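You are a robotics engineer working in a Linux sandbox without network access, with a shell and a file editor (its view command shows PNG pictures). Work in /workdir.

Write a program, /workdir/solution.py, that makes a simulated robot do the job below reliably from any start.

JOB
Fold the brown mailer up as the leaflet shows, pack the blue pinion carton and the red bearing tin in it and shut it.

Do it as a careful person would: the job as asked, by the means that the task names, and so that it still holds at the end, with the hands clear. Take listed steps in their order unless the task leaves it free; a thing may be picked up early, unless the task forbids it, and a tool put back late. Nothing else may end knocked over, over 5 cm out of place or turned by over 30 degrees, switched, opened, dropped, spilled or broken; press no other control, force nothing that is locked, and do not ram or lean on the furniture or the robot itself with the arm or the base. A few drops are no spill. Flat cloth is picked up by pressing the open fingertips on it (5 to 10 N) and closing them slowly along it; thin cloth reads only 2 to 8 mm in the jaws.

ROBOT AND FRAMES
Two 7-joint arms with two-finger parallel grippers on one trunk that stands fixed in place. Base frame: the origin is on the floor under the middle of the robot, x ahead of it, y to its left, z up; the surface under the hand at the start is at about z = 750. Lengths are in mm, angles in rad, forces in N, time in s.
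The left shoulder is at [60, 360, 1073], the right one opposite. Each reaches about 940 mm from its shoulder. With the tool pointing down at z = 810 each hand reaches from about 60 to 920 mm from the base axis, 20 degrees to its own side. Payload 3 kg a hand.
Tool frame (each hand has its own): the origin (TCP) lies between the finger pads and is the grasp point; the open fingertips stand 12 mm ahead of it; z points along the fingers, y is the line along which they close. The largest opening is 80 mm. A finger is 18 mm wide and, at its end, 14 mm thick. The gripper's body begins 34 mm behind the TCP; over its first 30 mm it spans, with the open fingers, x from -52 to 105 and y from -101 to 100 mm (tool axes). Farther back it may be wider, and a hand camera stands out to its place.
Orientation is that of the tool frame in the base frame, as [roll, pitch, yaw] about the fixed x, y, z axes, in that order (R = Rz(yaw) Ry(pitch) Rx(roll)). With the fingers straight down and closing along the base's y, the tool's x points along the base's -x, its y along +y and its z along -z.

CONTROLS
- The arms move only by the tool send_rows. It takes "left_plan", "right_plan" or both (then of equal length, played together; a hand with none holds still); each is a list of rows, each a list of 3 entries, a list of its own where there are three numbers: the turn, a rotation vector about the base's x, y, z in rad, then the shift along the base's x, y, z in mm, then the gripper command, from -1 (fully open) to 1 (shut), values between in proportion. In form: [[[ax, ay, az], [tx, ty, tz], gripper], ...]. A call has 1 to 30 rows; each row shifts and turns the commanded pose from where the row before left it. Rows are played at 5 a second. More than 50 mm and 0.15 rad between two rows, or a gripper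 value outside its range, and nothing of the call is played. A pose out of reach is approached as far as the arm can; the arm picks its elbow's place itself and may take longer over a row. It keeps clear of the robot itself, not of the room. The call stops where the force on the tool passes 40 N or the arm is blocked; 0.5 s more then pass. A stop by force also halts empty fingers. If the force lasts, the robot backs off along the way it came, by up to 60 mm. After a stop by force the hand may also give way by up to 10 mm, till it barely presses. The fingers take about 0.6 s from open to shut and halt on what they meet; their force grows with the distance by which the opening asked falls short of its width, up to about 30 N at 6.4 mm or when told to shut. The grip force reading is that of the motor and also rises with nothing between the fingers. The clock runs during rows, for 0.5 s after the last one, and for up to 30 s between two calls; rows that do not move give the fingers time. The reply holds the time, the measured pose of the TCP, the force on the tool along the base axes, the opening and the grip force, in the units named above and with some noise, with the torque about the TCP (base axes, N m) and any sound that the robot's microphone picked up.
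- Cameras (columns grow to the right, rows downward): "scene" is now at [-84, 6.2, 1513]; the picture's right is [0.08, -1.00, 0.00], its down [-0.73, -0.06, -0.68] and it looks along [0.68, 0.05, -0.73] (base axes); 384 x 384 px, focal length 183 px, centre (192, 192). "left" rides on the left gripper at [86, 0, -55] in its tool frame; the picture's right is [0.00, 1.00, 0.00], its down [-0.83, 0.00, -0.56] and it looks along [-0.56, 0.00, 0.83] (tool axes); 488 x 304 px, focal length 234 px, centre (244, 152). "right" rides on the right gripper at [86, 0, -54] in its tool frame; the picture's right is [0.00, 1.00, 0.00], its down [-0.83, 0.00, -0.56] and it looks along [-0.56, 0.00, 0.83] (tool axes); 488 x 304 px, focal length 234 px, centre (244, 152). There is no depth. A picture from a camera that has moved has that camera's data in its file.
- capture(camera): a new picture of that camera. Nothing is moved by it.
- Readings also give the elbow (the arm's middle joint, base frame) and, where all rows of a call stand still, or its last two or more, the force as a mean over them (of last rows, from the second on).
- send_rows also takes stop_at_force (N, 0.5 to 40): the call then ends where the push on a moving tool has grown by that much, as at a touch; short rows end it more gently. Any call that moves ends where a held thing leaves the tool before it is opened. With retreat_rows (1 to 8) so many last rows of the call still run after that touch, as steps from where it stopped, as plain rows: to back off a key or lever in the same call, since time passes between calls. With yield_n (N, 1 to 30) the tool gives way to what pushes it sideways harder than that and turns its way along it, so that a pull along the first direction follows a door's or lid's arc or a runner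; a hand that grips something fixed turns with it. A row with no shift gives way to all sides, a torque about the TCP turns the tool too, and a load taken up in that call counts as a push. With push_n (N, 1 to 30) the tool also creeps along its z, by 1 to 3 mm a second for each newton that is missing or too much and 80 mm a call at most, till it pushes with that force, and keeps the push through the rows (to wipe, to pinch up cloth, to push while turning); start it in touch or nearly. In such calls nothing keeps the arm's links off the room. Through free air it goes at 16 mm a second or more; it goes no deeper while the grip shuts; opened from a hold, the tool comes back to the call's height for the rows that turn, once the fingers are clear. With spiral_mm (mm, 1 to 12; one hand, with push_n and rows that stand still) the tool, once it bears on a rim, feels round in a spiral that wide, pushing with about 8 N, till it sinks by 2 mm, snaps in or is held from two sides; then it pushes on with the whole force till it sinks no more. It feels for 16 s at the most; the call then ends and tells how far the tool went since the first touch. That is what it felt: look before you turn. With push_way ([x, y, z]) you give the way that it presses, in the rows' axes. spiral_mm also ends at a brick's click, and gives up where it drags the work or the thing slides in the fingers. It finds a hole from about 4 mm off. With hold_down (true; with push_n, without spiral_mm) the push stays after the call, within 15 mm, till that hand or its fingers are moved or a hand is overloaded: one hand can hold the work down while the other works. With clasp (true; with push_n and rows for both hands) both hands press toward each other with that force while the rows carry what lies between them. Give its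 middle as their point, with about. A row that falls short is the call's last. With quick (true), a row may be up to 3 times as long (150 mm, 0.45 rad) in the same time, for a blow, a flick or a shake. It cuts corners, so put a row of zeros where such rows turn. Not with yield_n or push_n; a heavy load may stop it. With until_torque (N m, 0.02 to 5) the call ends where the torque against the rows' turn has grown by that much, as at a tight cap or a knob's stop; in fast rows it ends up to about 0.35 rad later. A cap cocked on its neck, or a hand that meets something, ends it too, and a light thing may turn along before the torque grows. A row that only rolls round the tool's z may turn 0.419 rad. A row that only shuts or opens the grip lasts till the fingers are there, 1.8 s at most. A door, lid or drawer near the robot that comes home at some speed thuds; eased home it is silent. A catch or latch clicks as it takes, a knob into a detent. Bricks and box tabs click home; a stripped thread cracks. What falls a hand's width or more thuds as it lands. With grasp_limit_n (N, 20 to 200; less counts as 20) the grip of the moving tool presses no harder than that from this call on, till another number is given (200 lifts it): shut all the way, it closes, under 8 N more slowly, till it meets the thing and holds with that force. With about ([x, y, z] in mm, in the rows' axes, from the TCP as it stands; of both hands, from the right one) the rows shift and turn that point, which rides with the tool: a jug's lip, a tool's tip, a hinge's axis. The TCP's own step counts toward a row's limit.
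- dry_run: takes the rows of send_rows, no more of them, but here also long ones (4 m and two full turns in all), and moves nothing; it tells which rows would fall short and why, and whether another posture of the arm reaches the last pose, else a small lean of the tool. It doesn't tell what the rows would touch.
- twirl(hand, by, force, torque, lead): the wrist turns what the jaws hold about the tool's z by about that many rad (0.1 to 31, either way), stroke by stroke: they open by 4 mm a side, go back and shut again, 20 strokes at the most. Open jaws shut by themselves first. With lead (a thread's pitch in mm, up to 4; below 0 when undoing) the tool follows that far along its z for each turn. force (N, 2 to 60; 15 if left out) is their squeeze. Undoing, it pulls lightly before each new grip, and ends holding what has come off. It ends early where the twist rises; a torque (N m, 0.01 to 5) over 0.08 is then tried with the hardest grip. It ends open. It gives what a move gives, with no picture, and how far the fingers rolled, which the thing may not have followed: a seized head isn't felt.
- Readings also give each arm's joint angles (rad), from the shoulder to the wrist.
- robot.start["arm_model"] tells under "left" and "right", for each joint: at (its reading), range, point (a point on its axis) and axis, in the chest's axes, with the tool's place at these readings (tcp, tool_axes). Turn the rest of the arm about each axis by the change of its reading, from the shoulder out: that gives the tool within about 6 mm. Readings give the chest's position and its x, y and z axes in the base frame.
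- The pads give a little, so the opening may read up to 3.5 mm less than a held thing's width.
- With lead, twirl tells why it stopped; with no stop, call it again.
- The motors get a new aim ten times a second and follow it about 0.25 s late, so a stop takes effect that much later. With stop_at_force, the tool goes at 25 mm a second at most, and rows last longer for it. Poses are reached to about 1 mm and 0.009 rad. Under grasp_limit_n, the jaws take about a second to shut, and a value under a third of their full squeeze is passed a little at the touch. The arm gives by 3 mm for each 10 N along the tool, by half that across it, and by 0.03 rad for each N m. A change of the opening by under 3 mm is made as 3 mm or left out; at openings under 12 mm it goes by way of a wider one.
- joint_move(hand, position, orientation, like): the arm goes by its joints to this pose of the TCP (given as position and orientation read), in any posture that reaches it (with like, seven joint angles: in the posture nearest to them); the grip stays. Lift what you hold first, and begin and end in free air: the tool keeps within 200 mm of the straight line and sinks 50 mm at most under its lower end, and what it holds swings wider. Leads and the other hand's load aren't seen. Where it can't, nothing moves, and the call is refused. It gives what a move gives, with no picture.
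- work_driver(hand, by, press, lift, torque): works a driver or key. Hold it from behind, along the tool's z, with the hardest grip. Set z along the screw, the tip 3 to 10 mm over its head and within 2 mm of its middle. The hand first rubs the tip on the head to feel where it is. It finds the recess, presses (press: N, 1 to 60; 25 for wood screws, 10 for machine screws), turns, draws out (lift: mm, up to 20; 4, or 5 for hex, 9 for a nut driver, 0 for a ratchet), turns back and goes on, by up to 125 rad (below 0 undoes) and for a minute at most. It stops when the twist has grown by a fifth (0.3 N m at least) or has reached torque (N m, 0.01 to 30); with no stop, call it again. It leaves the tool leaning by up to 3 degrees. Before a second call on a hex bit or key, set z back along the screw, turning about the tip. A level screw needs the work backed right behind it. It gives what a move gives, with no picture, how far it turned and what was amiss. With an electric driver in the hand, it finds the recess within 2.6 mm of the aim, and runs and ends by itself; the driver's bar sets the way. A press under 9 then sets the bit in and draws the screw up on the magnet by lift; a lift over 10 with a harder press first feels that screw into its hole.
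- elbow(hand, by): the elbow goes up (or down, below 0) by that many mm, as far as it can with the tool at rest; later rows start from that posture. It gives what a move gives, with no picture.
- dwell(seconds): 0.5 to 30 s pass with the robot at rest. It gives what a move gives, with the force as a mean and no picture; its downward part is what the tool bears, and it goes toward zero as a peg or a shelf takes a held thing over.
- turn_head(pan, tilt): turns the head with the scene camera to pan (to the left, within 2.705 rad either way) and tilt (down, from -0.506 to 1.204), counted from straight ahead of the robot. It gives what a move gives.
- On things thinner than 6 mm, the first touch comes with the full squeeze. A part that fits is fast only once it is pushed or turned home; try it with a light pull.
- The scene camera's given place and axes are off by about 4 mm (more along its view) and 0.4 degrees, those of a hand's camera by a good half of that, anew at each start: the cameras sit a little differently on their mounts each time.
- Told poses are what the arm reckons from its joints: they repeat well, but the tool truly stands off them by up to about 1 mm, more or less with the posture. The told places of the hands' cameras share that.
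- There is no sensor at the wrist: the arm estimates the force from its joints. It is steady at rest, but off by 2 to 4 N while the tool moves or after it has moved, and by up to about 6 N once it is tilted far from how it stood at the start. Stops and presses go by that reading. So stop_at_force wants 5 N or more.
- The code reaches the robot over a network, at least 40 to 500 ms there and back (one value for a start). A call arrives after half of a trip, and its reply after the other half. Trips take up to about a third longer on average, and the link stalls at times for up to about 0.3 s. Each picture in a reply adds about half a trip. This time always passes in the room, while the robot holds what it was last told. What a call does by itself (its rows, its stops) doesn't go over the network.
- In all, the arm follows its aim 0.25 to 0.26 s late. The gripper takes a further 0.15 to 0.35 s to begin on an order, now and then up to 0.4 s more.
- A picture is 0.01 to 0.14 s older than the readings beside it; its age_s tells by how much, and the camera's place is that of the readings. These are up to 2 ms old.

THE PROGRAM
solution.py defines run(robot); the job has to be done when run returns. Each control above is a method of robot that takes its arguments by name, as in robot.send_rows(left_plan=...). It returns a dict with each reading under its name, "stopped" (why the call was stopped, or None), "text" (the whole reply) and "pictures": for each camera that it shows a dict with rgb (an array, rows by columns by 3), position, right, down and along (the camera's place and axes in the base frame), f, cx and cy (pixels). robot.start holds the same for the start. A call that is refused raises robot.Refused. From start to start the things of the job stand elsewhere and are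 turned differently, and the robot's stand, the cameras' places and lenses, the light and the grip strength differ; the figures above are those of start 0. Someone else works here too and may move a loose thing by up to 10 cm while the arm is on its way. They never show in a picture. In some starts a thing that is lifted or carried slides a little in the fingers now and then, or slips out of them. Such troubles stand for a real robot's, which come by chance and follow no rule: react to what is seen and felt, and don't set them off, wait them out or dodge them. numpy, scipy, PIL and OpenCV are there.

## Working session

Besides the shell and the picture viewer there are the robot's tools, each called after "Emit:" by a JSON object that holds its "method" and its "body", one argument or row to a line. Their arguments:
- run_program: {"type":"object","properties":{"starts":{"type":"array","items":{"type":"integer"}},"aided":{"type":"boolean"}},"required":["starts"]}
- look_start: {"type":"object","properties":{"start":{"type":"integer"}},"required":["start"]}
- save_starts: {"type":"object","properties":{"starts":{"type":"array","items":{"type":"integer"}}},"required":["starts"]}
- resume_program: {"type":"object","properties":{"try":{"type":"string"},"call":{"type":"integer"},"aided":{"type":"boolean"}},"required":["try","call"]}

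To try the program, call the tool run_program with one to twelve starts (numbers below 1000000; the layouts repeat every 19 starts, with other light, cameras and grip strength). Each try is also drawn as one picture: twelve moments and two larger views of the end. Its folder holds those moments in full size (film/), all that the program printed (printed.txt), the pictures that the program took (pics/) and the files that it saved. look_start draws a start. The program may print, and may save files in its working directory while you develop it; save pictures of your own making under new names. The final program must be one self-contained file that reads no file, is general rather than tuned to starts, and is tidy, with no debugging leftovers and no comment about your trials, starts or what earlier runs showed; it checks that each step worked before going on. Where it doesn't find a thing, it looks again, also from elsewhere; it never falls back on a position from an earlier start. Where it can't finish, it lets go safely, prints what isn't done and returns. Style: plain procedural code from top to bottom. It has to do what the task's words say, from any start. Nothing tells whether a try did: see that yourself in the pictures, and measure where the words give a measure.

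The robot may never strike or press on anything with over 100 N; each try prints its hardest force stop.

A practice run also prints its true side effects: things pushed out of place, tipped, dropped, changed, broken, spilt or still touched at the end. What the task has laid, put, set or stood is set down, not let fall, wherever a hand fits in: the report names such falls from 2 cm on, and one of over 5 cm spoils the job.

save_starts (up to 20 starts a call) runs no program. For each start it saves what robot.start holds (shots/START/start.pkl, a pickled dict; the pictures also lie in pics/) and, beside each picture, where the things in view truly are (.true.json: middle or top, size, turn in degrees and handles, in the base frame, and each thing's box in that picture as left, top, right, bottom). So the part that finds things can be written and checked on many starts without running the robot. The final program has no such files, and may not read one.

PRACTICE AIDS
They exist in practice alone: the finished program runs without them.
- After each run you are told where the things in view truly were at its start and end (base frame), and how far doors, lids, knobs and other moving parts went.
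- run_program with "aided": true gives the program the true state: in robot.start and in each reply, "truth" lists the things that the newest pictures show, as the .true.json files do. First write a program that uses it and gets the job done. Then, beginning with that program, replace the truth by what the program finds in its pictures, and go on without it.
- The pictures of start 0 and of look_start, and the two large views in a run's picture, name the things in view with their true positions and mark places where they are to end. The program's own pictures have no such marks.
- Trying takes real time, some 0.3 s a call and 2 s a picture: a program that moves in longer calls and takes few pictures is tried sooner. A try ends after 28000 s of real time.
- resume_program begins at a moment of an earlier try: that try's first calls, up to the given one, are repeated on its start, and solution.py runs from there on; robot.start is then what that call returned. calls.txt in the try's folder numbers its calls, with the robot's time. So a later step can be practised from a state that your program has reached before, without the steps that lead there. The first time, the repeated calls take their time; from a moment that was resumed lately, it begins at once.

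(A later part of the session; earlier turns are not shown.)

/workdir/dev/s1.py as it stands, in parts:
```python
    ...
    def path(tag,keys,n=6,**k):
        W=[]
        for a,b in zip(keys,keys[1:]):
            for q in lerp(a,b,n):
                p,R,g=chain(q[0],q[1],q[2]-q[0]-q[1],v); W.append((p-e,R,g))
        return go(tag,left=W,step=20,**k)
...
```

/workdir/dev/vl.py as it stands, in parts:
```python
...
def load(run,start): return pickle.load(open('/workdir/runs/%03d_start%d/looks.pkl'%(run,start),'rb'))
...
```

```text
truly, at the end (base frame, mm): brown mailer left wall top middle [472.0, 64.0, 812.0], turned to 91.4 degrees (shut 90.0, open 0.0); brown mailer right wall top middle [478.0, -97.0, 812.0], turned to 92.3 degrees (shut 90.0, open 0.0); brown mailer left lid wing middle [474.0, 55.0, 788.0], turned to 90.7 degrees (shut 90.0, open 0.0); brown mailer left outer wall middle [472.0, 67.0, 782.0], turned to 89.5 degrees (shut 90.0, open 0.0); brown mailer right outer wall middle [478.0, -100.0, 782.0], turned to 89.6 degrees (shut 90.0, open 0.0); brown mailer right lid wing middle [479.0, -88.0, 788.0], turned to 91.8 degrees (shut 90.0, open 0.0); brown mailer left inner wall middle [473.0, 60.0, 783.0], turned to 87.9 degrees (shut 90.0, open 0.0); brown mailer right inner wall middle [477.0, -93.0, 783.0], turned to 87.0 degrees (shut 90.0, open 0.0); brown mailer lid middle [476.0, -16.0, 810.0], turned to 91.5 degrees (shut 90.0, open 0.0); brown mailer back wall middle [526.0, -15.0, 782.0], turned to 90.9 degrees (shut 90.0, open 0.0); brown mailer front wall middle [423.0, -18.0, 782.0], turned to 89.3 degrees (shut 90.0, open 0.0); instruction sheet middle [435.0, -400.0, 750.0], its own corners [[323.0, -337.0, 750.0], [338.0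, -485.0, 750.0], [547.0, -463.0, 750.0], [532.0, -316.0, 750.0]], 100% lying open; yellow club t-shirt middle [561.0, 462.0, 802.0], its own corners (two of the hem, then the upper outer ends) [[681.0, 483.0, 805.0], [678.0, 418.0, 800.0], [591.0, 391.0, 801.0], [595.0, 534.0, 803.0]], the middle of its top edge [686.0, 462.0, 799.0], 27% lying open; folded yellow club t-shirt middle [579.0, 461.0, 760.0], turned -91.0 degrees; parts scale middle [715.0, -500.0, 759.0], turned -90.0 degrees
truly, parts that move: brown mailer right lid wing turns from 90 (shut) to 0 (open) degrees: 0 at the start, -5.8 to 160.4 on the way, 91.8 at the end; brown mailer tuck flap turns from 90 (shut) to 0 (open) degrees: -0 at the start, -6.7 to 110.4 on the way, 88.1 at the end; brown mailer lid turns from 90 (shut) to 0 (open) degrees: -0 at the start, -84.1 to 91.5 on the way, 91.5 at the end; brown mailer right back ear turns from 90 (shut) to 0 (open) degrees: 0 at the start, 0 to 155.1 on the way, 89.4 at the end; brown mailer left inner wall turns from 90 (shut) to 0 (open) degrees: -0 at the start, -0 to 154.3 on the way, 87.9 at the end; brown mailer left front ear turns from 90 (shut) to 0 (open) degrees: -0 at the start, -0 to 154.1 on the way, 89.4 at the end; brown mailer left wall top turns from 90 (shut) to 0 (open) degrees: -0 at the start, -0 to 94.2 on the way, 91.4 at the end; brown mailer back wall turns from 90 (shut) to 0 (open) degrees: -0 at the start, -0 to 131.8 on the way, 90.9 at the end
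The mailer is folded, packed and shut.

start 1018: the program ran to its end; ended at 912 s after 465 calls; force stops 0; side effects: none; picture: runs/058_start1018/film.png
truly, at the start (base frame, mm): brown mailer middle [567.0, -16.0, 751.0], turned -76.0 degrees; blue pinion carton middle [675.0, 227.0, 759.0], turned -23.0 degrees; brown mailer inside top [571.0, -15.0, 753.0], turned -76.0 degrees; red bearing tin middle [709.0, -241.0, 758.0], turned -68.0 degrees; yellow club t-shirt middle [661.0, 412.0, 802.0], its own corners (two of the hem, then the upper outer ends) [[781.0, 433.0, 805.0], [778.0, 368.0, 800.0], [691.0, 342.0, 801.0], [695.0, 484.0, 803.0]], the middle of its top edge [786.0, 412.0, 799.0], 27% lying open; folded yellow club t-shirt middle [679.0, 411.0, 760.0], turned -91.0 degrees; brown mailer left inner wall middle [522.0, 159.0, 751.0], turned to -0.0 degrees (shut 90.0, open 0.0); brown mailer left wall top middle [530.0, 127.0, 751.0], turned to -0.0 degrees (shut 90.0, open 0.0); brown mailer left back ear middle [619.0, 103.0, 751.0], turned to 0.0 degrees (shut 90.0, open 0.0); brown mailer left lid wing middle [701.0, 116.0, 751.0], turned to 0.0 degrees (shut 90.0, open 0.0); brown mailer left outer wall middle [538.0, 94.0, 751.0], turned to -0.0 degrees (shut 90.0, open 0.0); parts scale tare button middle [729.0, -605.0, 769.0], slid to -0.0 (shut 0.0, open 2.0); instruction sheet middle [535.0, -450.0, 750.0], its own corners [[423.0, -387.0, 750.0], [438.0, -535.0, 750.0], [647.0, -513.0, 750.0], [632.0, -365.0, 750.0]], 100% lying open; brown mailer left front ear middle [463.0, 63.0, 751.0], turned to -0.0 degrees (shut 90.0, open 0.0); 3 mm silver hex key middle [762.0, -791.0, 751.0], turned -10.0 degrees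; small screwdriver middle [785.0, -836.0, 758.0], turned 7.0 degrees
truly, at the end (base frame, mm): brown mailer left wall top middle [495.0, 32.0, 812.0], turned to 91.4 degrees (shut 90.0, open 0.0); brown mailer right wall top middle [505.0, -128.0, 812.0], turned to 91.9 degrees (shut 90.0, open 0.0); brown mailer left outer wall middle [495.0, 35.0, 782.0], turned to 89.5 degrees (shut 90.0, open 0.0); brown mailer left lid wing middle [497.0, 23.0, 788.0], turned to 92.7 degrees (shut 90.0, open 0.0); brown mailer right outer wall middle [505.0, -132.0, 782.0], turned to 89.6 degrees (shut 90.0, open 0.0); brown mailer right lid wing middle [506.0, -118.0, 788.0], turned to 93.7 degrees (shut 90.0, open 0.0); brown mailer left inner wall middle [495.0, 28.0, 783.0], turned to 87.9 degrees (shut 90.0, open 0.0); brown mailer right inner wall middle [505.0, -124.0, 783.0], turned to 87.5 degrees (shut 90.0, open 0.0); brown mailer lid middle [500.0, -48.0, 810.0], turned to 91.5 degrees (shut 90.0, open 0.0); brown mailer back wall middle [551.0, -45.0, 782.0], turned to 91.1 degrees (shut 90.0, open 0.0); brown mailer front wall middle [448.0, -51.0, 782.0], turned to 89.3 degrees (shut 90.0, open 0.0); instruction sheet middle [535.0, -450.0, 750.0], its own corners [[423.0, -387.0, 750.0], [438.0, -535.0, 750.0], [647.0, -513.0, 750.0], [632.0, -365.0, 750.0]], 100% lying open; yellow club t-shirt middle [661.0, 412.0, 802.0], its own corners (two of the hem, then the upper outer ends) [[781.0, 433.0, 805.0], [778.0, 368.0, 800.0], [691.0, 342.0, 801.0], [695.0, 484.0, 803.0]], the middle of its top edge [786.0, 412.0, 799.0], 27% lying open; folded yellow club t-shirt middle [679.0, 411.0, 760.0], turned -91.0 degrees
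truly, parts that move: brown mailer left inner wall turns from 90 (shut) to 0 (open) degrees: -0 at the start, -0 to 154.3 on the way, 87.9 at the end; brown mailer left wall top turns from 90 (shut) to 0 (open) degrees: -0 at the start, -0 to 94 on the way, 91.4 at the end; brown mailer left back ear turns from 90 (shut) to 0 (open) degrees: 0 at the start, 0 to 156.8 on the way, 89.4 at the end; brown mailer left lid wing turns from 90 (shut) to 0 (open) degrees: 0 at the start, -1.5 to 160.9 on the way, 92.7 at the end; brown mailer left outer wall turns from 90 (shut) to 0 (open) degrees: -0 at the start, -0.1 to 90.5 on the way, 89.5 at the end; parts scale tare button slides from 0 (shut) to 2 (open) mm: -0 at the start, -0 to -0 on the way, -0 at the end; brown mailer left front ear turns from 90 (shut) to 0 (open) degrees: -0 at the start, -0 to 154.9 on the way, 89.4 at the end; brown mailer right front ear turns from 90 (shut) to 0 (open) degrees: -0 at the start, -0 to 154.2 on the way, 89.4 at the end
The mailer is folded, packed and shut.

start 1019: the program ran to its end; ended at 878 s after 482 calls; force stops 0; side effects: none; picture: runs/058_start1019/film.png
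truly, at the start (base frame, mm): brown mailer middle [439.0, -45.0, 751.0], turned -79.0 degrees; blue pinion carton middle [525.0, 243.0, 759.0], turned -1.0 degrees; brown mailer inside top [443.0, -44.0, 753.0], turned -79.0 degrees; red bearing tin middle [568.0, -238.0, 758.0], turned -78.0 degrees; brown mailer right inner wall middle [473.0, -222.0, 751.0], turned to -0.0 degrees (shut 90.0, open 0.0); brown mailer right wall top middle [467.0, -190.0, 751.0], turned to -0.0 degrees (shut 90.0, open 0.0); brown mailer left inner wall middle [404.0, 133.0, 751.0], turned to -0.0 degrees (shut 90.0, open 0.0); brown mailer right outer wall middle [461.0, -157.0, 751.0], turned to -0.0 degrees (shut 90.0, open 0.0); brown mailer right back ear middle [538.0, -130.0, 751.0], turned to 0.0 degrees (shut 90.0, open 0.0); brown mailer left wall top middle [411.0, 100.0, 751.0], turned to -0.0 degrees (shut 90.0, open 0.0); brown mailer left back ear middle [498.0, 71.0, 751.0], turned to 0.0 degrees (shut 90.0, open 0.0); yellow club t-shirt middle [511.0, 412.0, 802.0], its own corners (two of the hem, then the upper outer ends) [[631.0, 433.0, 805.0], [628.0, 368.0, 800.0], [541.0, 341.0, 801.0], [545.0, 484.0, 803.0]], the middle of its top edge [636.0, 412.0, 799.0], 27% lying open; brown mailer left outer wall middle [417.0, 67.0, 751.0], turned to -0.0 degrees (shut 90.0, open 0.0); brown mailer left lid wing middle [580.0, 79.0, 751.0], turned to 0.0 degrees (shut 90.0, open 0.0); brown mailer right lid wing middle [616.0, -106.0, 751.0], turned to 0.0 degrees (shut 90.0, open 0.0); brown mailer right front ear middle [379.0, -161.0, 751.0], turned to -0.0 degrees (shut 90.0, open 0.0)
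truly, at the end (base frame, mm): brown mailer right wall top middle [471.0, -110.0, 812.0], turned to 92.0 degrees (shut 90.0, open 0.0); brown mailer left wall top middle [468.0, 50.0, 812.0], turned to 91.4 degrees (shut 90.0, open 0.0); brown mailer right outer wall middle [471.0, -113.0, 782.0], turned to 89.6 degrees (shut 90.0, open 0.0); brown mailer right lid wing middle [473.0, -100.0, 788.0], turned to 94.1 degrees (shut 90.0, open 0.0); brown mailer left lid wing middle [469.0, 42.0, 788.0], turned to 89.0 degrees (shut 90.0, open 0.0); brown mailer left outer wall middle [468.0, 54.0, 782.0], turned to 89.5 degrees (shut 90.0, open 0.0); brown mailer right inner wall middle [471.0, -106.0, 783.0], turned to 87.3 degrees (shut 90.0, open 0.0); brown mailer left inner wall middle [468.0, 46.0, 783.0], turned to 88.0 degrees (shut 90.0, open 0.0); brown mailer lid middle [470.0, -30.0, 810.0], turned to 91.5 degrees (shut 90.0, open 0.0); brown mailer back wall middle [520.0, -29.0, 782.0], turned to 91.1 degrees (shut 90.0, open 0.0); brown mailer front wall middle [418.0, -31.0, 782.0], turned to 89.3 degrees (shut 90.0, open 0.0); yellow club t-shirt middle [511.0, 412.0, 802.0], its own corners (two of the hem, then the upper outer ends) [[631.0, 433.0, 805.0], [628.0, 368.0, 800.0], [541.0, 341.0, 801.0], [545.0, 484.0, 803.0]], the middle of its top edge [636.0, 412.0, 799.0], 27% lying open; folded yellow club t-shirt middle [529.0, 411.0, 760.0], turned -91.0 degrees; instruction sheet middle [385.0, -450.0, 750.0], its own corners [[273.0, -387.0, 750.0], [288.0, -535.0, 750.0], [497.0, -513.0, 750.0], [482.0, -366.0, 750.0]], 100% lying open; mailer leaflet middle [873.0, 95.0, 883.0], turned -91.0 degrees; parts scale middle [665.0, -550.0, 759.0],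 turned -90.0 degrees
truly, parts that move: brown mailer right inner wall turns from 90 (shut) to 0 (open) degrees: -0 at the start, -0 to 154.3 on the way, 87.3 at the end; brown mailer right wall top turns from 90 (shut) to 0 (open) degrees: -0 at the start, -0 to 94.2 on the way, 92 at the end; brown mailer left inner wall turns from 90 (shut) to 0 (open) degrees: -0 at the start, -0 to 154.2 on the way, 88 at the end; brown mailer right outer wall turns from 90 (shut) to 0 (open) degrees: -0 at the start, -0 to 90.5 on the way, 89.6 at the end; brown mailer right back ear turns from 90 (shut) to 0 (open) degrees: 0 at the start, -0.1 to 156.7 on the way, 89.4 at the end; brown mailer left wall top turns from 90 (shut) to 0 (open) degrees: -0 at the start, -0 to 94 on the way, 91.4 at the end; brown mailer left back ear turns from 90 (shut) to 0 (open) degrees: 0 at the start, 0 to 158.1 on the way, 89.4 at the end; brown mailer left outer wall turns from 90 (shut) to 0 (open) degrees: -0 at the start, -0.1 to 90.5 on the way, 89.5 at the end
Trouble: the red bearing tin slipped out of the fingers and fell.
The mailer is folded, packed and shut.
```

```bash
cd /workdir; cat > dev/sheet.py <<'PY'
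import sys,glob,json,os,re,numpy as np
from PIL import Image,ImageDraw
run=sys.argv[1]; dirs=sorted(glob.glob('runs/%s_start*'%run))
def crop(f,c,half=75):
    j=json.load(open(f[:-3]+'json')); d=np.array(c)-j['position']; z=d@j['along']
    x,y=j['cx']+j['f']*(d@j['right'])/z, j['cy']+j['f']*(d@j['down'])/z; h=half*j['f']/z*1.5
    im=Image.open(f).convert('RGB').crop((int(x-h),int(y-h),int(x+h),int(y+h))).resize((250,250),Image.LANCZOS)
    a=np.asarray(im).astype(float); return Image.fromarray(np.uint8(255*(a/255)**0.7))
W=Image.new('RGB',(250*6,250*((len(dirs)+1)//2)))
for i,d in enumerate(dirs):
    fs=sorted(glob.glob(d+'/pics/*.png'))
    J={f:json.load(open(f[:-3]+'json')) for f in fs}
    last=[f for f in fs if 'scene' not in f][-2:]
    P=[np.array(J[f]['position']) for f in last]; mid=(P[0]+P[1])/2
    # the last picture from straight above the box by the right hand
    down=[f for f in fs if 'right' in f and abs(J[f]['position'][2]-995)<6 and J[f]['along'][1]>0.4 and abs(J[f]['position'][1]-mid[1]+70)<45]
    c=[mid[0]-20,mid[1],790]
    ims=[crop(down[-1],c) if down else Image.new('RGB',(250,250))]+[crop(f,c) for f in last]
    for k,im in enumerate(ims): W.paste(im,(750*(i%2)+250*k,250*(i//2)))
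    ImageDraw.Draw(W).text((750*(i%2)+4,250*(i//2)+4),d.split('start')[1]+' '+(os.path.basename(down[-1]) if down else ''),fill='yellow')
W.save('m.png')
PY
python3 dev/sheet.py 058
```

```text
(no output)
```

View /workdir/m.png

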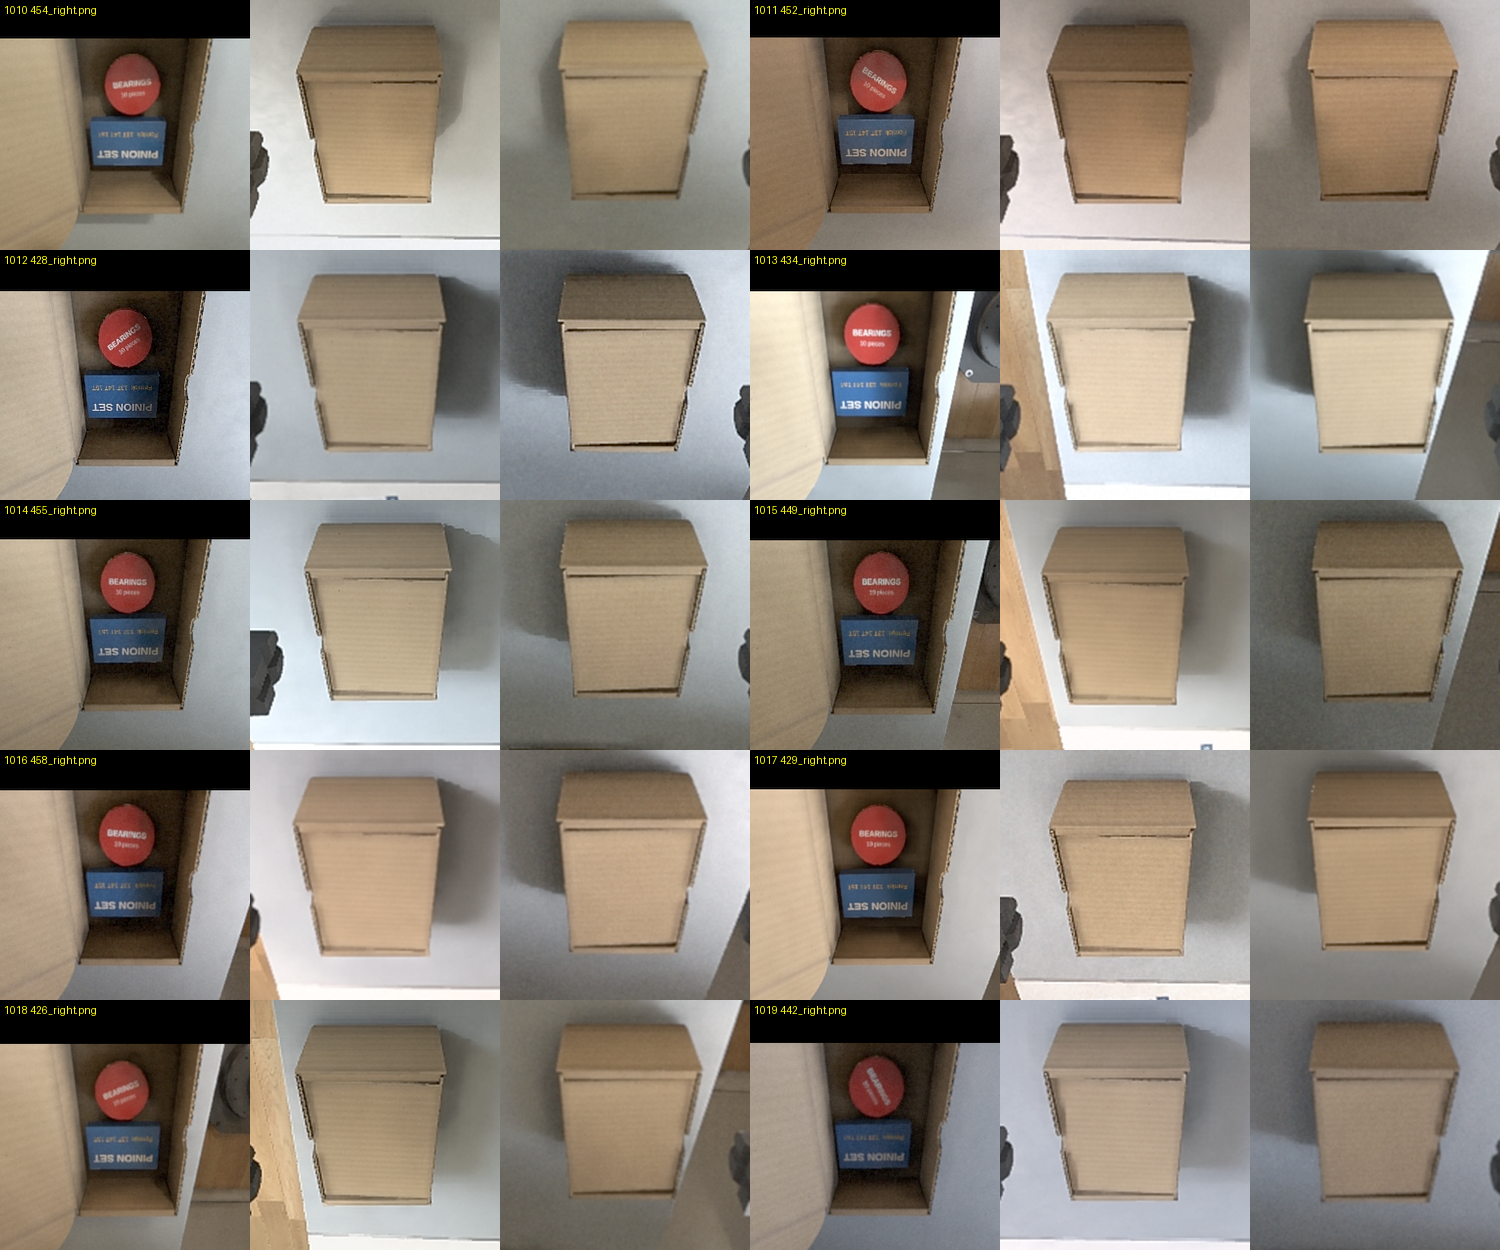

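```bash
cd /workdir; for s in 1015 1019; do echo == $s; awk '$1>=335 && $1<=410 {printf "%s:%s:%s ", $1,$2,substr($4,1,1)}' runs/058_start$s/calls.txt; echo; ls runs/058_start$s/pics | grep png | tail -50 | tr '\n' ' '; echo; done; cmp solution.py /tmp/final_b.py && echo same
```

```text
== 1015
335:602.2:j 336:602.2:c 337:602.4:c 338:602.5:c 339:605.7:c 340:605.9:c 341:610.5:j 342:611.9:s 343:612.0:c 344:614.1:s 345:614.2:c 346:615.9:s 347:617.8:s 348:619.0:s 349:620.4:s 350:621.8:s 351:626.2:s 352:628.4:s 353:629.4:s 354:630.8:j 355:634.5:j 356:634.6:c 357:634.8:c 358:634.9:c 359:638.0:c 360:638.2:c 361:642.6:j 362:644.0:s 363:644.0:c 364:646.1:s 365:646.2:c 366:647.9:s 367:649.9:s 368:651.1:s 369:652.5:s 370:656.5:s 371:656.5:c 372:659.8:s 373:661.2:s 374:662.8:s 375:665.5:j 376:666.9:s 377:667.0:c 378:670.0:j 379:671.4:j 380:671.5:c 381:671.6:c 382:671.8:c 383:672.0:c 384:672.2:c 385:675.6:j 386:677.0:s 387:677.1:c 388:679.2:s 389:679.3:c 390:680.9:s 391:682.9:s 392:684.1:s 393:685.5:s 394:689.3:s 395:689.4:c 396:692.9:s 397:694.3:s 398:695.9:s 399:698.5:j 400:699.9:s 401:699.9:c 402:703.3:j 403:705.2:j 404:705.3:c 405:708.0:j 406:709.2:s 407:709.3:c 408:710.9:s 409:713.7:s 410:714.9:s 
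236_left.png 243_left.png 256_left.png 262_right.png 263_left.png 307_right.png 312_right.png 317_right.png 318_right.png 327_right.png 334_right.png 347_right.png 378_left.png 379_right.png 382_left.png 383_right.png 384_scene.png 385_left.png 386_right.png 389_left.png 391_left.png 403_left.png 404_right.png 405_scene.png 406_left.png 407_right.png 410_left.png 412_left.png 418_left.png 424_left.png 428_right.png 429_left.png 430_scene.png 431_left.png 432_right.png 435_right.png 437_right.png 443_right.png 449_right.png 452_left.png 456_left.png 460_left.png 476_right.png 486_right.png 497_left.png 508_left.png 516_left.png 517_right.png 539_left.png 540_right.png 
== 1019
335:623.2:j 336:624.6:s 337:624.8:c 338:626.9:s 339:627.0:c 340:628.8:s 341:631.0:s 342:632.3:s 343:633.7:s 344:636.5:s 345:636.7:c 346:640.2:s 347:641.7:s 348:643.3:s 349:645.9:j 350:647.5:s 351:647.7:c 352:651.0:j 353:652.4:j 354:652.5:c 355:652.7:c 356:652.9:c 357:653.3:c 358:653.5:c 359:657.0:j 360:658.2:s 361:658.3:c 362:660.5:s 363:660.6:c 364:662.3:s 365:664.4:s 366:665.6:s 367:667.0:s 368:669.8:s 369:671.8:s 370:674.1:s 371:675.2:s 372:677.5:j 373:681.1:j 374:681.2:c 375:681.4:c 376:681.6:c 377:682.0:c 378:682.2:c 379:685.0:j 380:686.5:s 381:686.6:c 382:688.7:s 383:688.9:c 384:690.6:s 385:692.9:s 386:694.1:s 387:695.5:s 388:699.6:s 389:699.7:c 390:703.3:s 391:704.7:s 392:706.5:s 393:709.1:j 394:710.6:s 395:710.7:c 396:713.8:j 397:716.1:j 398:716.3:c 399:718.8:j 400:720.2:s 401:720.4:c 402:722.0:s 403:725.6:s 404:726.9:s 405:727.0:c 406:732.3:j 407:733.9:s 408:735.6:s 409:738.0:s 410:741.3:s 
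233_left.png 239_left.png 253_left.png 259_right.png 260_left.png 301_right.png 305_right.png 310_right.png 311_right.png 322_right.png 329_right.png 342_right.png 372_left.png 373_right.png 376_left.png 377_right.png 378_scene.png 379_left.png 380_right.png 383_left.png 385_left.png 391_left.png 397_left.png 401_right.png 402_left.png 403_scene.png 404_left.png 405_right.png 408_right.png 410_right.png 421_right.png 422_left.png 423_scene.png 424_left.png 425_right.png 428_right.png 430_right.png 436_right.png 442_right.png 445_left.png 449_left.png 453_left.png 469_right.png 479_right.png 491_left.png 501_left.png 509_left.png 510_right.png 532_left.png 533_right.png 
same
```

Emit:
{"method": "run_program", "body": {
  "starts": [1020,1021,1022,1023,1024,1025,1026,1027,1028]
}}

```text
start 1020: the program ran to its end; ended at 927 s after 495 calls; force stops 4, the hardest at 40 N; side effects: none; picture: runs/059_start1020/film.png
truly, at the start (base frame, mm): brown mailer middle [474.0, -69.0, 751.0], turned -83.0 degrees; blue pinion carton middle [568.0, 216.0, 759.0], turned -15.0 degrees; brown mailer inside top [478.0, -68.0, 753.0], turned -83.0 degrees; red bearing tin middle [614.0, -249.0, 758.0], turned -67.0 degrees; brown mailer right wall top middle [492.0, -216.0, 751.0], turned to -0.0 degrees (shut 90.0, open 0.0); brown mailer right inner wall middle [497.0, -248.0, 751.0], turned to -0.0 degrees (shut 90.0, open 0.0); brown mailer right outer wall middle [488.0, -182.0, 751.0], turned to -0.0 degrees (shut 90.0, open 0.0); brown mailer right back ear middle [567.0, -160.0, 751.0], turned to 0.0 degrees (shut 90.0, open 0.0); brown mailer right front ear middle [407.0, -181.0, 751.0], turned to -0.0 degrees (shut 90.0, open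 0.0); brown mailer right lid wing middle [647.0, -142.0, 751.0], turned to 0.0 degrees (shut 90.0, open 0.0); brown mailer back wall middle [555.0, -59.0, 751.0], turned to -0.0 degrees (shut 90.0, open 0.0); brown mailer lid middle [635.0, -48.0, 751.0], turned to -0.0 degrees (shut 90.0, open 0.0); brown mailer front wall middle [393.0, -79.0, 751.0], turned to 0.0 degrees (shut 90.0, open 0.0); brown mailer left inner wall middle [451.0, 110.0, 751.0], turned to -0.0 degrees (shut 90.0, open 0.0); instruction sheet middle [435.0, -450.0, 750.0], its own corners [[323.0, -387.0, 750.0], [338.0, -535.0, 750.0], [547.0, -513.0, 750.0], [532.0, -366.0, 750.0]], 100% lying open; brown mailer left back ear middle [541.0, 43.0, 751.0], turned to 0.0 degrees (shut 90.0, open 0.0)
truly, at the end (base frame, mm): brown mailer right wall top middle [482.0, -134.0, 812.0], turned to 92.3 degrees (shut 90.0, open 0.0); brown mailer left wall top middle [475.0, 27.0, 812.0], turned to 91.7 degrees (shut 90.0, open 0.0); brown mailer right outer wall middle [482.0, -137.0, 782.0], turned to 89.6 degrees (shut 90.0, open 0.0); brown mailer right lid wing middle [483.0, -124.0, 788.0], turned to 94.1 degrees (shut 90.0, open 0.0); brown mailer left outer wall middle [475.0, 30.0, 782.0], turned to 89.6 degrees (shut 90.0, open 0.0); brown mailer left lid wing middle [477.0, 18.0, 788.0], turned to 91.1 degrees (shut 90.0, open 0.0); brown mailer right inner wall middle [482.0, -130.0, 783.0], turned to 87.0 degrees (shut 90.0, open 0.0); brown mailer left inner wall middle [475.0, 23.0, 783.0], turned to 87.7 degrees (shut 90.0, open 0.0); brown mailer lid middle [479.0, -53.0, 810.0], turned to 91.4 degrees (shut 90.0, open 0.0); brown mailer back wall middle [529.0, -51.0, 782.0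], turned to 91.2 degrees (shut 90.0, open 0.0); brown mailer front wall middle [426.0, -56.0, 782.0], turned to 89.2 degrees (shut 90.0, open 0.0); instruction sheet middle [435.0, -450.0, 750.0], its own corners [[323.0, -387.0, 750.0], [338.0, -535.0, 750.0], [547.0, -513.0, 750.0], [532.0, -366.0, 750.0]], 100% lying open; yellow club t-shirt middle [561.0, 412.0, 802.0], its own corners (two of the hem, then the upper outer ends) [[681.0, 433.0, 805.0], [678.0, 368.0, 800.0], [591.0, 341.0, 801.0], [595.0, 484.0, 803.0]], the middle of its top edge [686.0, 412.0, 799.0], 27% lying open; folded yellow club t-shirt middle [579.0, 411.0, 760.0], turned -91.0 degrees; parts scale middle [715.0, -550.0, 759.0], turned -90.0 degrees
truly, parts that move: brown mailer right wall top turns from 90 (shut) to 0 (open) degrees: -0 at the start, -0.1 to 94.2 on the way, 92.3 at the end; brown mailer right inner wall turns from 90 (shut) to 0 (open) degrees: -0 at the start, -0.2 to 154.4 on the way, 87 at the end; brown mailer right outer wall turns from 90 (shut) to 0 (open) degrees: -0 at the start, -0.2 to 90.5 on the way, 89.6 at the end; brown mailer right back ear turns from 90 (shut) to 0 (open) degrees: 0 at the start, 0 to 156.6 on the way, 89.5 at the end; brown mailer right front ear turns from 90 (shut) to 0 (open) degrees: -0 at the start, -0 to 153.1 on the way, 89.4 at the end; brown mailer right lid wing turns from 90 (shut) to 0 (open) degrees: 0 at the start, -5.8 to 164.3 on the way, 94.1 at the end; brown mailer back wall turns from 90 (shut) to 0 (open) degrees: -0 at the start, -0 to 131.6 on the way, 91.2 at the end; brown mailer lid turns from 90 (shut) to 0 (open) degrees: -0 at the start, -84 to 91.4 on the way, 91.4 at the end
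The mailer is folded, packed and shut.

start 1021: the program ran to its end; ended at 926 s after 506 calls; force stops 4, the hardest at 40 N; side effects: none; picture: runs/059_start1021/film.png
truly, at the start (base frame, mm): brown mailer middle [470.0, 34.0, 751.0], turned -114.0 degrees; blue pinion carton middle [681.0, 210.0, 759.0], turned 5.0 degrees; brown mailer inside top [474.0, 32.0, 753.0], turned -114.0 degrees; red bearing tin middle [623.0, -252.0, 758.0], turned -63.0 degrees; brown mailer left inner wall middle [544.0, 198.0, 751.0], turned to -0.0 degrees (shut 90.0, open 0.0); brown mailer left wall top middle [531.0, 168.0, 751.0], turned to -0.0 degrees (shut 90.0, open 0.0); yellow club t-shirt middle [611.0, 412.0, 802.0], its own corners (two of the hem, then the upper outer ends) [[731.0, 433.0, 805.0], [728.0, 368.0, 800.0], [641.0, 341.0, 801.0], [645.0, 484.0, 803.0]], the middle of its top edge [736.0, 412.0, 799.0], 27% lying open; brown mailer left outer wall middle [517.0, 138.0, 751.0], turned to -0.0 degrees (shut 90.0, open 0.0); brown mailer left back ear middle [586.0, 94.0, 751.0], turned to 0.0 degrees (shut 90.0, open 0.0); folded yellow club t-shirt middle [631.0, 419.0, 781.0], turned -89.0 degrees; brown mailer left front ear middle [439.0, 160.0, 751.0], turned to -0.0 degrees (shut 90.0, open 0.0); folded yellow club t-shirt middle [629.0, 411.0, 760.0], turned -91.0 degrees; brown mailer left lid wing middle [657.0, 53.0, 751.0], turned to 0.0 degrees (shut 90.0, open 0.0); brown mailer right lid wing middle [579.0, -119.0, 751.0], turned to 0.0 degrees (shut 90.0, open 0.0); brown mailer back wall middle [545.0, 0.0, 751.0], turned to -0.0 degrees (shut 90.0, open 0.0); brown mailer right back ear middle [501.0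, -93.0, 751.0], turned to 0.0 degrees (shut 90.0, open 0.0)
truly, at the end (base frame, mm): brown mailer right wall top middle [479.0, -136.0, 812.0], turned to 92.2 degrees (shut 90.0, open 0.0); brown mailer left wall top middle [472.0, 24.0, 812.0], turned to 91.8 degrees (shut 90.0, open 0.0); brown mailer right outer wall middle [479.0, -139.0, 782.0], turned to 89.6 degrees (shut 90.0, open 0.0); brown mailer left outer wall middle [471.0, 28.0, 782.0], turned to 89.6 degrees (shut 90.0, open 0.0); brown mailer left lid wing middle [473.0, 15.0, 788.0], turned to 92.6 degrees (shut 90.0, open 0.0); brown mailer right lid wing middle [480.0, -126.0, 788.0], turned to 93.7 degrees (shut 90.0, open 0.0); brown mailer right inner wall middle [479.0, -132.0, 783.0], turned to 87.1 degrees (shut 90.0, open 0.0); brown mailer left inner wall middle [472.0, 21.0, 783.0], turned to 87.5 degrees (shut 90.0, open 0.0); brown mailer lid middle [476.0, -56.0, 810.0], turned to 91.5 degrees (shut 90.0, open 0.0); brown mailer back wall middle [526.0, -53.0, 782.0], turned to 91.1 degrees (shut 90.0, open 0.0); brown mailer front wall middle [423.0, -58.0, 782.0], turned to 89.2 degrees (shut 90.0, open 0.0); instruction sheet middle [485.0, -450.0, 750.0], its own corners [[373.0, -387.0, 750.0], [388.0, -535.0, 750.0], [597.0, -513.0, 750.0], [582.0, -366.0, 750.0]], 100% lying open; yellow club t-shirt middle [611.0, 412.0, 802.0], its own corners (two of the hem, then the upper outer ends) [[731.0, 433.0, 805.0], [728.0, 368.0, 800.0], [641.0, 341.0, 801.0], [645.0, 484.0, 803.0]], the middle of its top edge [736.0, 412.0, 799.0], 27% lying open; folded yellow club t-shirt middle [629.0, 411.0, 760.0], turned -91.0 degrees
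truly, parts that move: brown mailer left inner wall turns from 90 (shut) to 0 (open) degrees: -0 at the start, -0 to 154.2 on the way, 87.5 at the end; brown mailer left wall top turns from 90 (shut) to 0 (open) degrees: -0 at the start, -0 to 94.1 on the way, 91.8 at the end; brown mailer left outer wall turns from 90 (shut) to 0 (open) degrees: -0 at the start, -0.1 to 90.5 on the way, 89.6 at the end; brown mailer left back ear turns from 90 (shut) to 0 (open) degrees: 0 at the start, 0 to 157.1 on the way, 89.4 at the end; brown mailer left front ear turns from 90 (shut) to 0 (open) degrees: -0 at the start, -0 to 150.7 on the way, 89.4 at the end; brown mailer left lid wing turns from 90 (shut) to 0 (open) degrees: 0 at the start, -1.3 to 161.5 on the way, 92.6 at the end; brown mailer right lid wing turns from 90 (shut) to 0 (open) degrees: 0 at the start, -7.4 to 164.1 on the way, 93.7 at the end; brown mailer back wall turns from 90 (shut) to 0 (open) degrees: -0 at the start, -0 to 130.9 on the way, 91.1 at the end
The mailer is folded, packed and shut.

start 1022: the program ran to its end; ended at 874 s after 485 calls; force stops 1, the hardest at 40 N; side effects: none; picture: runs/059_start1022/film.png
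truly, at the start (base frame, mm): brown mailer middle [512.0, 77.0, 751.0], turned -108.0 degrees; blue pinion carton middle [643.0, 332.0, 759.0], turned 18.0 degrees; brown mailer inside top [516.0, 76.0, 753.0], turned -108.0 degrees; red bearing tin middle [667.0, -140.0, 758.0], turned -75.0 degrees; brown mailer left front ear middle [466.0, 199.0, 751.0], turned to -0.0 degrees (shut 90.0, open 0.0); brown mailer left inner wall middle [567.0, 249.0, 751.0], turned to -0.0 degrees (shut 90.0, open 0.0); brown mailer left wall top middle [557.0, 218.0, 751.0], turned to -0.0 degrees (shut 90.0, open 0.0); brown mailer left outer wall middle [547.0, 185.0, 751.0], turned to -0.0 degrees (shut 90.0, open 0.0); brown mailer right inner wall middle [457.0, -96.0, 751.0], turned to -0.0 degrees (shut 90.0, open 0.0); brown mailer right wall top middle [467.0, -64.0, 751.0], turned to -0.0 degrees (shut 90.0, open 0.0); yellow club t-shirt middle [611.0, 512.0, 802.0], its own corners (two of the hem, then the upper outer ends) [[731.0, 533.0, 805.0], [728.0, 468.0, 800.0], [641.0, 441.0, 801.0], [645.0, 584.0, 803.0]], the middle of its top edge [736.0, 512.0, 799.0], 27% lying open; brown mailer right outer wall middle [478.0, -32.0, 751.0], turned to -0.0 degrees (shut 90.0, open 0.0); brown mailer right back ear middle [558.0, -45.0, 751.0], turned to 0.0 degrees (shut 90.0, open 0.0); brown mailer front wall middle [434.0, 101.0, 751.0], turned to 0.0 degrees (shut 90.0, open 0.0); instruction sheet middle [485.0, -350.0, 750.0], its own corners [[373.0, -287.0, 750.0], [388.0, -435.0, 750.0], [597.0, -413.0, 750.0], [582.0, -266.0, 750.0]], 100% lying open; folded yellow club t-shirt middle [631.0, 519.0, 781.0], turned -89.0 degrees
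truly, at the end (base frame, mm): brown mailer right wall top middle [503.0, -33.0, 812.0], turned to 92.2 degrees (shut 90.0, open 0.0); brown mailer left wall top middle [497.0, 127.0, 812.0], turned to 92.1 degrees (shut 90.0, open 0.0); brown mailer right outer wall middle [504.0, -36.0, 782.0], turned to 89.6 degrees (shut 90.0, open 0.0); brown mailer right lid wing middle [504.0, -24.0, 788.0], turned to 92.4 degrees (shut 90.0, open 0.0); brown mailer left outer wall middle [497.0, 130.0, 782.0], turned to 89.6 degrees (shut 90.0, open 0.0); brown mailer left lid wing middle [499.0, 119.0, 788.0], turned to 90.5 degrees (shut 90.0, open 0.0); brown mailer right inner wall middle [503.0, -29.0, 783.0], turned to 87.2 degrees (shut 90.0, open 0.0); brown mailer left inner wall middle [498.0, 123.0, 783.0], turned to 87.2 degrees (shut 90.0, open 0.0); brown mailer lid middle [501.0, 47.0, 810.0], turned to 91.4 degrees (shut 90.0, open 0.0); brown mailer back wall middle [551.0, 49.0, 782.0], turned to 91.2 degrees (shut 90.0, open 0.0); brown mailer front wall middle [449.0, 45.0, 782.0], turned to 89.2 degrees (shut 90.0, open 0.0); instruction sheet middle [485.0, -350.0, 750.0], its own corners [[373.0, -287.0, 750.0], [388.0, -435.0, 750.0], [597.0, -413.0, 750.0], [582.0, -266.0, 750.0]], 100% lying open; yellow club t-shirt middle [611.0, 512.0, 802.0], its own corners (two of the hem, then the upper outer ends) [[731.0, 533.0, 805.0], [728.0, 468.0, 800.0], [641.0, 441.0, 801.0], [645.0, 584.0, 803.0]], the middle of its top edge [736.0, 512.0, 799.0], 27% lying open; folded yellow club t-shirt middle [629.0, 511.0, 760.0], turned -91.0 degrees
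truly, parts that move: brown mailer left front ear turns from 90 (shut) to 0 (open) degrees: -0 at the start, -0 to 151.7 on the way, 89.4 at the end; brown mailer left inner wall turns from 90 (shut) to 0 (open) degrees: -0 at the start, -0.3 to 154.3 on the way, 87.2 at the end; brown mailer left wall top turns from 90 (shut) to 0 (open) degrees: -0 at the start, -0.2 to 94.2 on the way, 92.1 at the end; brown mailer left outer wall turns from 90 (shut) to 0 (open) degrees: -0 at the start, -0 to 90.5 on the way, 89.6 at the end; brown mailer right inner wall turns from 90 (shut) to 0 (open) degrees: -0 at the start, -0.1 to 154.3 on the way, 87.2 at the end; brown mailer right wall top turns from 90 (shut) to 0 (open) degrees: -0 at the start, -0.1 to 94.1 on the way, 92.2 at the end; brown mailer right outer wall turns from 90 (shut) to 0 (open) degrees: -0 at the start, -0.2 to 90.5 on the way, 89.6 at the end; brown mailer right back ear turns from 90 (shut) to 0 (open) degrees: 0 at the start, 0 to 154.1 on the way, 89.5 at the end
The mailer is folded, packed and shut.

start 1023: the program ran to its end; ended at 906 s after 465 calls; force stops 0; side effects: none; picture: runs/059_start1023/film.png
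truly, at the start (base frame, mm): brown mailer middle [558.0, -18.0, 751.0], turned -102.0 degrees; blue pinion carton middle [628.0, 244.0, 759.0], turned 1.0 degrees; brown mailer inside top [562.0, -19.0, 753.0], turned -102.0 degrees; red bearing tin middle [671.0, -252.0, 758.0], turned -74.0 degrees; brown mailer right back ear middle [615.0, -136.0, 751.0], turned to 0.0 degrees (shut 90.0, open 0.0); brown mailer right lid wing middle [696.0, -145.0, 751.0], turned to 0.0 degrees (shut 90.0, open 0.0); brown mailer right inner wall middle [519.0, -195.0, 751.0], turned to -0.0 degrees (shut 90.0, open 0.0); brown mailer right wall top middle [526.0, -163.0, 751.0], turned to -0.0 degrees (shut 90.0, open 0.0); brown mailer right outer wall middle [534.0, -130.0, 751.0], turned to -0.0 degrees (shut 90.0, open 0.0); yellow club t-shirt middle [611.0, 412.0, 802.0], its own corners (two of the hem, then the upper outer ends) [[731.0, 433.0, 805.0], [728.0, 368.0, 800.0], [641.0, 342.0, 801.0], [645.0, 484.0, 803.0]], the middle of its top edge [736.0, 412.0, 799.0], 27% lying open; brown mailer back wall middle [638.0, -36.0, 751.0], turned to -0.0 degrees (shut 90.0, open 0.0); brown mailer left inner wall middle [596.0, 158.0, 751.0], turned to -0.0 degrees (shut 90.0, open 0.0); brown mailer lid middle [717.0, -53.0, 751.0], turned to -0.0 degrees (shut 90.0, open 0.0); folded yellow club t-shirt middle [631.0, 419.0, 781.0], turned -89.0 degrees; brown mailer right front ear middle [457.0, -101.0, 751.0], turned to -0.0 degrees (shut 90.0, open 0.0); brown mailer left wall top middle [589.0, 126.0, 751.0], turned to -0.0 degrees (shut 90.0, open 0.0)
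truly, at the end (base frame, mm): brown mailer right wall top middle [503.0, -119.0, 812.0], turned to 91.9 degrees (shut 90.0, open 0.0); brown mailer left wall top middle [499.0, 41.0, 812.0], turned to 91.9 degrees (shut 90.0, open 0.0); brown mailer right outer wall middle [503.0, -123.0, 782.0], turned to 89.6 degrees (shut 90.0, open 0.0); brown mailer left outer wall middle [499.0, 44.0, 782.0], turned to 89.6 degrees (shut 90.0, open 0.0); brown mailer right lid wing middle [504.0, -109.0, 788.0], turned to 95.0 degrees (shut 90.0, open 0.0); brown mailer left lid wing middle [501.0, 32.0, 788.0], turned to 92.4 degrees (shut 90.0, open 0.0); brown mailer right inner wall middle [503.0, -116.0, 783.0], turned to 87.5 degrees (shut 90.0, open 0.0); brown mailer left inner wall middle [499.0, 37.0, 783.0], turned to 87.4 degrees (shut 90.0, open 0.0); brown mailer lid middle [501.0, -39.0, 810.0], turned to 91.5 degrees (shut 90.0, open 0.0); brown mailer back wall middle [552.0, -38.0, 782.0], turned to 91.1 degrees (shut 90.0, open 0.0); brown mailer front wall middle [449.0, -40.0, 782.0], turned to 89.2 degrees (shut 90.0, open 0.0); instruction sheet middle [485.0, -450.0, 750.0], its own corners [[373.0, -387.0, 750.0], [388.0, -535.0, 750.0], [597.0, -513.0, 750.0], [582.0, -365.0, 750.0]], 100% lying open; yellow club t-shirt middle [611.0, 412.0, 802.0], its own corners (two of the hem, then the upper outer ends) [[731.0, 433.0, 805.0], [728.0, 368.0, 800.0], [641.0, 342.0, 801.0], [645.0, 484.0, 803.0]], the middle of its top edge [736.0, 412.0, 799.0], 27% lying open; folded yellow club t-shirt middle [629.0, 411.0, 760.0], turned -91.0 degrees
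truly, parts that move: brown mailer right back ear turns from 90 (shut) to 0 (open) degrees: 0 at the start, 0 to 157.2 on the way, 89.5 at the end; brown mailer right lid wing turns from 90 (shut) to 0 (open) degrees: 0 at the start, -7.2 to 166.1 on the way, 95 at the end; brown mailer right inner wall turns from 90 (shut) to 0 (open) degrees: -0 at the start, -0.1 to 154.3 on the way, 87.5 at the end; brown mailer right wall top turns from 90 (shut) to 0 (open) degrees: -0 at the start, -0.1 to 94 on the way, 91.9 at the end; brown mailer right outer wall turns from 90 (shut) to 0 (open) degrees: -0 at the start, -0 to 90.5 on the way, 89.6 at the end; brown mailer back wall turns from 90 (shut) to 0 (open) degrees: -0 at the start, -0 to 131.6 on the way, 91.1 at the end; brown mailer left inner wall turns from 90 (shut) to 0 (open) degrees: -0 at the start, -0 to 154.2 on the way, 87.4 at the end; brown mailer lid turns from 90 (shut) to 0 (open) degrees: -0 at the start, -84.2 to 91.5 on the way, 91.5 at the end
The mailer is folded, packed and shut.

start 1024: the program ran to its end; ended at 1014 s after 467 calls; force stops 0; side effects: none; picture: runs/059_start1024/film.png
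truly, at the start (base frame, mm): brown mailer middle [412.0, -20.0, 751.0], turned -104.0 degrees; blue pinion carton middle [569.0, 203.0, 759.0], turned 21.0 degrees; brown mailer inside top [416.0, -21.0, 753.0], turned -104.0 degrees; red bearing tin middle [556.0, -254.0, 758.0], turned -90.0 degrees; brown mailer left inner wall middle [456.0, 156.0, 751.0], turned to -0.0 degrees (shut 90.0, open 0.0); brown mailer left wall top middle [448.0, 124.0, 751.0], turned to -0.0 degrees (shut 90.0, open 0.0); yellow club t-shirt middle [511.0, 412.0, 802.0], its own corners (two of the hem, then the upper outer ends) [[631.0, 433.0, 805.0], [628.0, 368.0, 800.0], [541.0, 341.0, 801.0], [545.0, 484.0, 803.0]], the middle of its top edge [636.0, 412.0, 799.0], 27% lying open; brown mailer left outer wall middle [440.0, 91.0, 751.0], turned to -0.0 degrees (shut 90.0, open 0.0); brown mailer left back ear middle [515.0, 60.0, 751.0], turned to 0.0 degrees (shut 90.0, open 0.0); folded yellow club t-shirt middle [531.0, 419.0, 781.0], turned -89.0 degrees; brown mailer left front ear middle [359.0, 99.0, 751.0], turned to -0.0 degrees (shut 90.0, open 0.0); folded yellow club t-shirt middle [529.0, 411.0, 760.0], turned -91.0 degrees; brown mailer left lid wing middle [592.0, 32.0, 751.0], turned to 0.0 degrees (shut 90.0, open 0.0); brown mailer right lid wing middle [547.0, -151.0, 751.0], turned to 0.0 degrees (shut 90.0, open 0.0); brown mailer back wall middle [492.0, -40.0, 751.0], turned to -0.0 degrees (shut 90.0, open 0.0); desk lamp middle [846.0, -425.0, 978.0], turned -78.0 degrees
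truly, at the end (base frame, mm): brown mailer left wall top middle [468.0, 17.0, 812.0], turned to 91.7 degrees (shut 90.0, open 0.0); brown mailer right wall top middle [470.0, -144.0, 812.0], turned to 92.0 degrees (shut 90.0, open 0.0); brown mailer left outer wall middle [468.0, 20.0, 782.0], turned to 89.6 degrees (shut 90.0, open 0.0); brown mailer left lid wing middle [469.0, 7.0, 788.0], turned to 92.5 degrees (shut 90.0, open 0.0); brown mailer right outer wall middle [470.0, -147.0, 782.0], turned to 89.6 degrees (shut 90.0, open 0.0); brown mailer right lid wing middle [471.0, -134.0, 788.0], turned to 94.8 degrees (shut 90.0, open 0.0); brown mailer left inner wall middle [468.0, 13.0, 783.0], turned to 87.6 degrees (shut 90.0, open 0.0); brown mailer right inner wall middle [470.0, -140.0, 783.0], turned to 87.3 degrees (shut 90.0, open 0.0); brown mailer lid middle [469.0, -64.0, 810.0], turned to 91.5 degrees (shut 90.0, open 0.0); brown mailer back wall middle [520.0, -63.0, 782.0], turned to 91.1 degrees (shut 90.0, open 0.0); brown mailer front wall middle [417.0, -64.0, 782.0], turned to 89.3 degrees (shut 90.0, open 0.0); instruction sheet middle [385.0, -450.0, 750.0], its own corners [[273.0, -387.0, 750.0], [288.0, -535.0, 750.0], [497.0, -513.0, 750.0], [482.0, -366.0, 750.0]], 100% lying open; yellow club t-shirt middle [511.0, 412.0, 802.0], its own corners (two of the hem, then the upper outer ends) [[631.0, 433.0, 805.0], [628.0, 368.0, 800.0], [541.0, 341.0, 801.0], [545.0, 484.0, 803.0]], the middle of its top edge [636.0, 412.0, 799.0], 27% lying open; folded yellow club t-shirt middle [529.0, 411.0, 760.0], turned -91.0 degrees; mailer leaflet middle [870.0, 68.0, 883.0], turned -81.0 degrees; parts scale middle [665.0, -550.0, 759.0],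 turned -90.0 degrees
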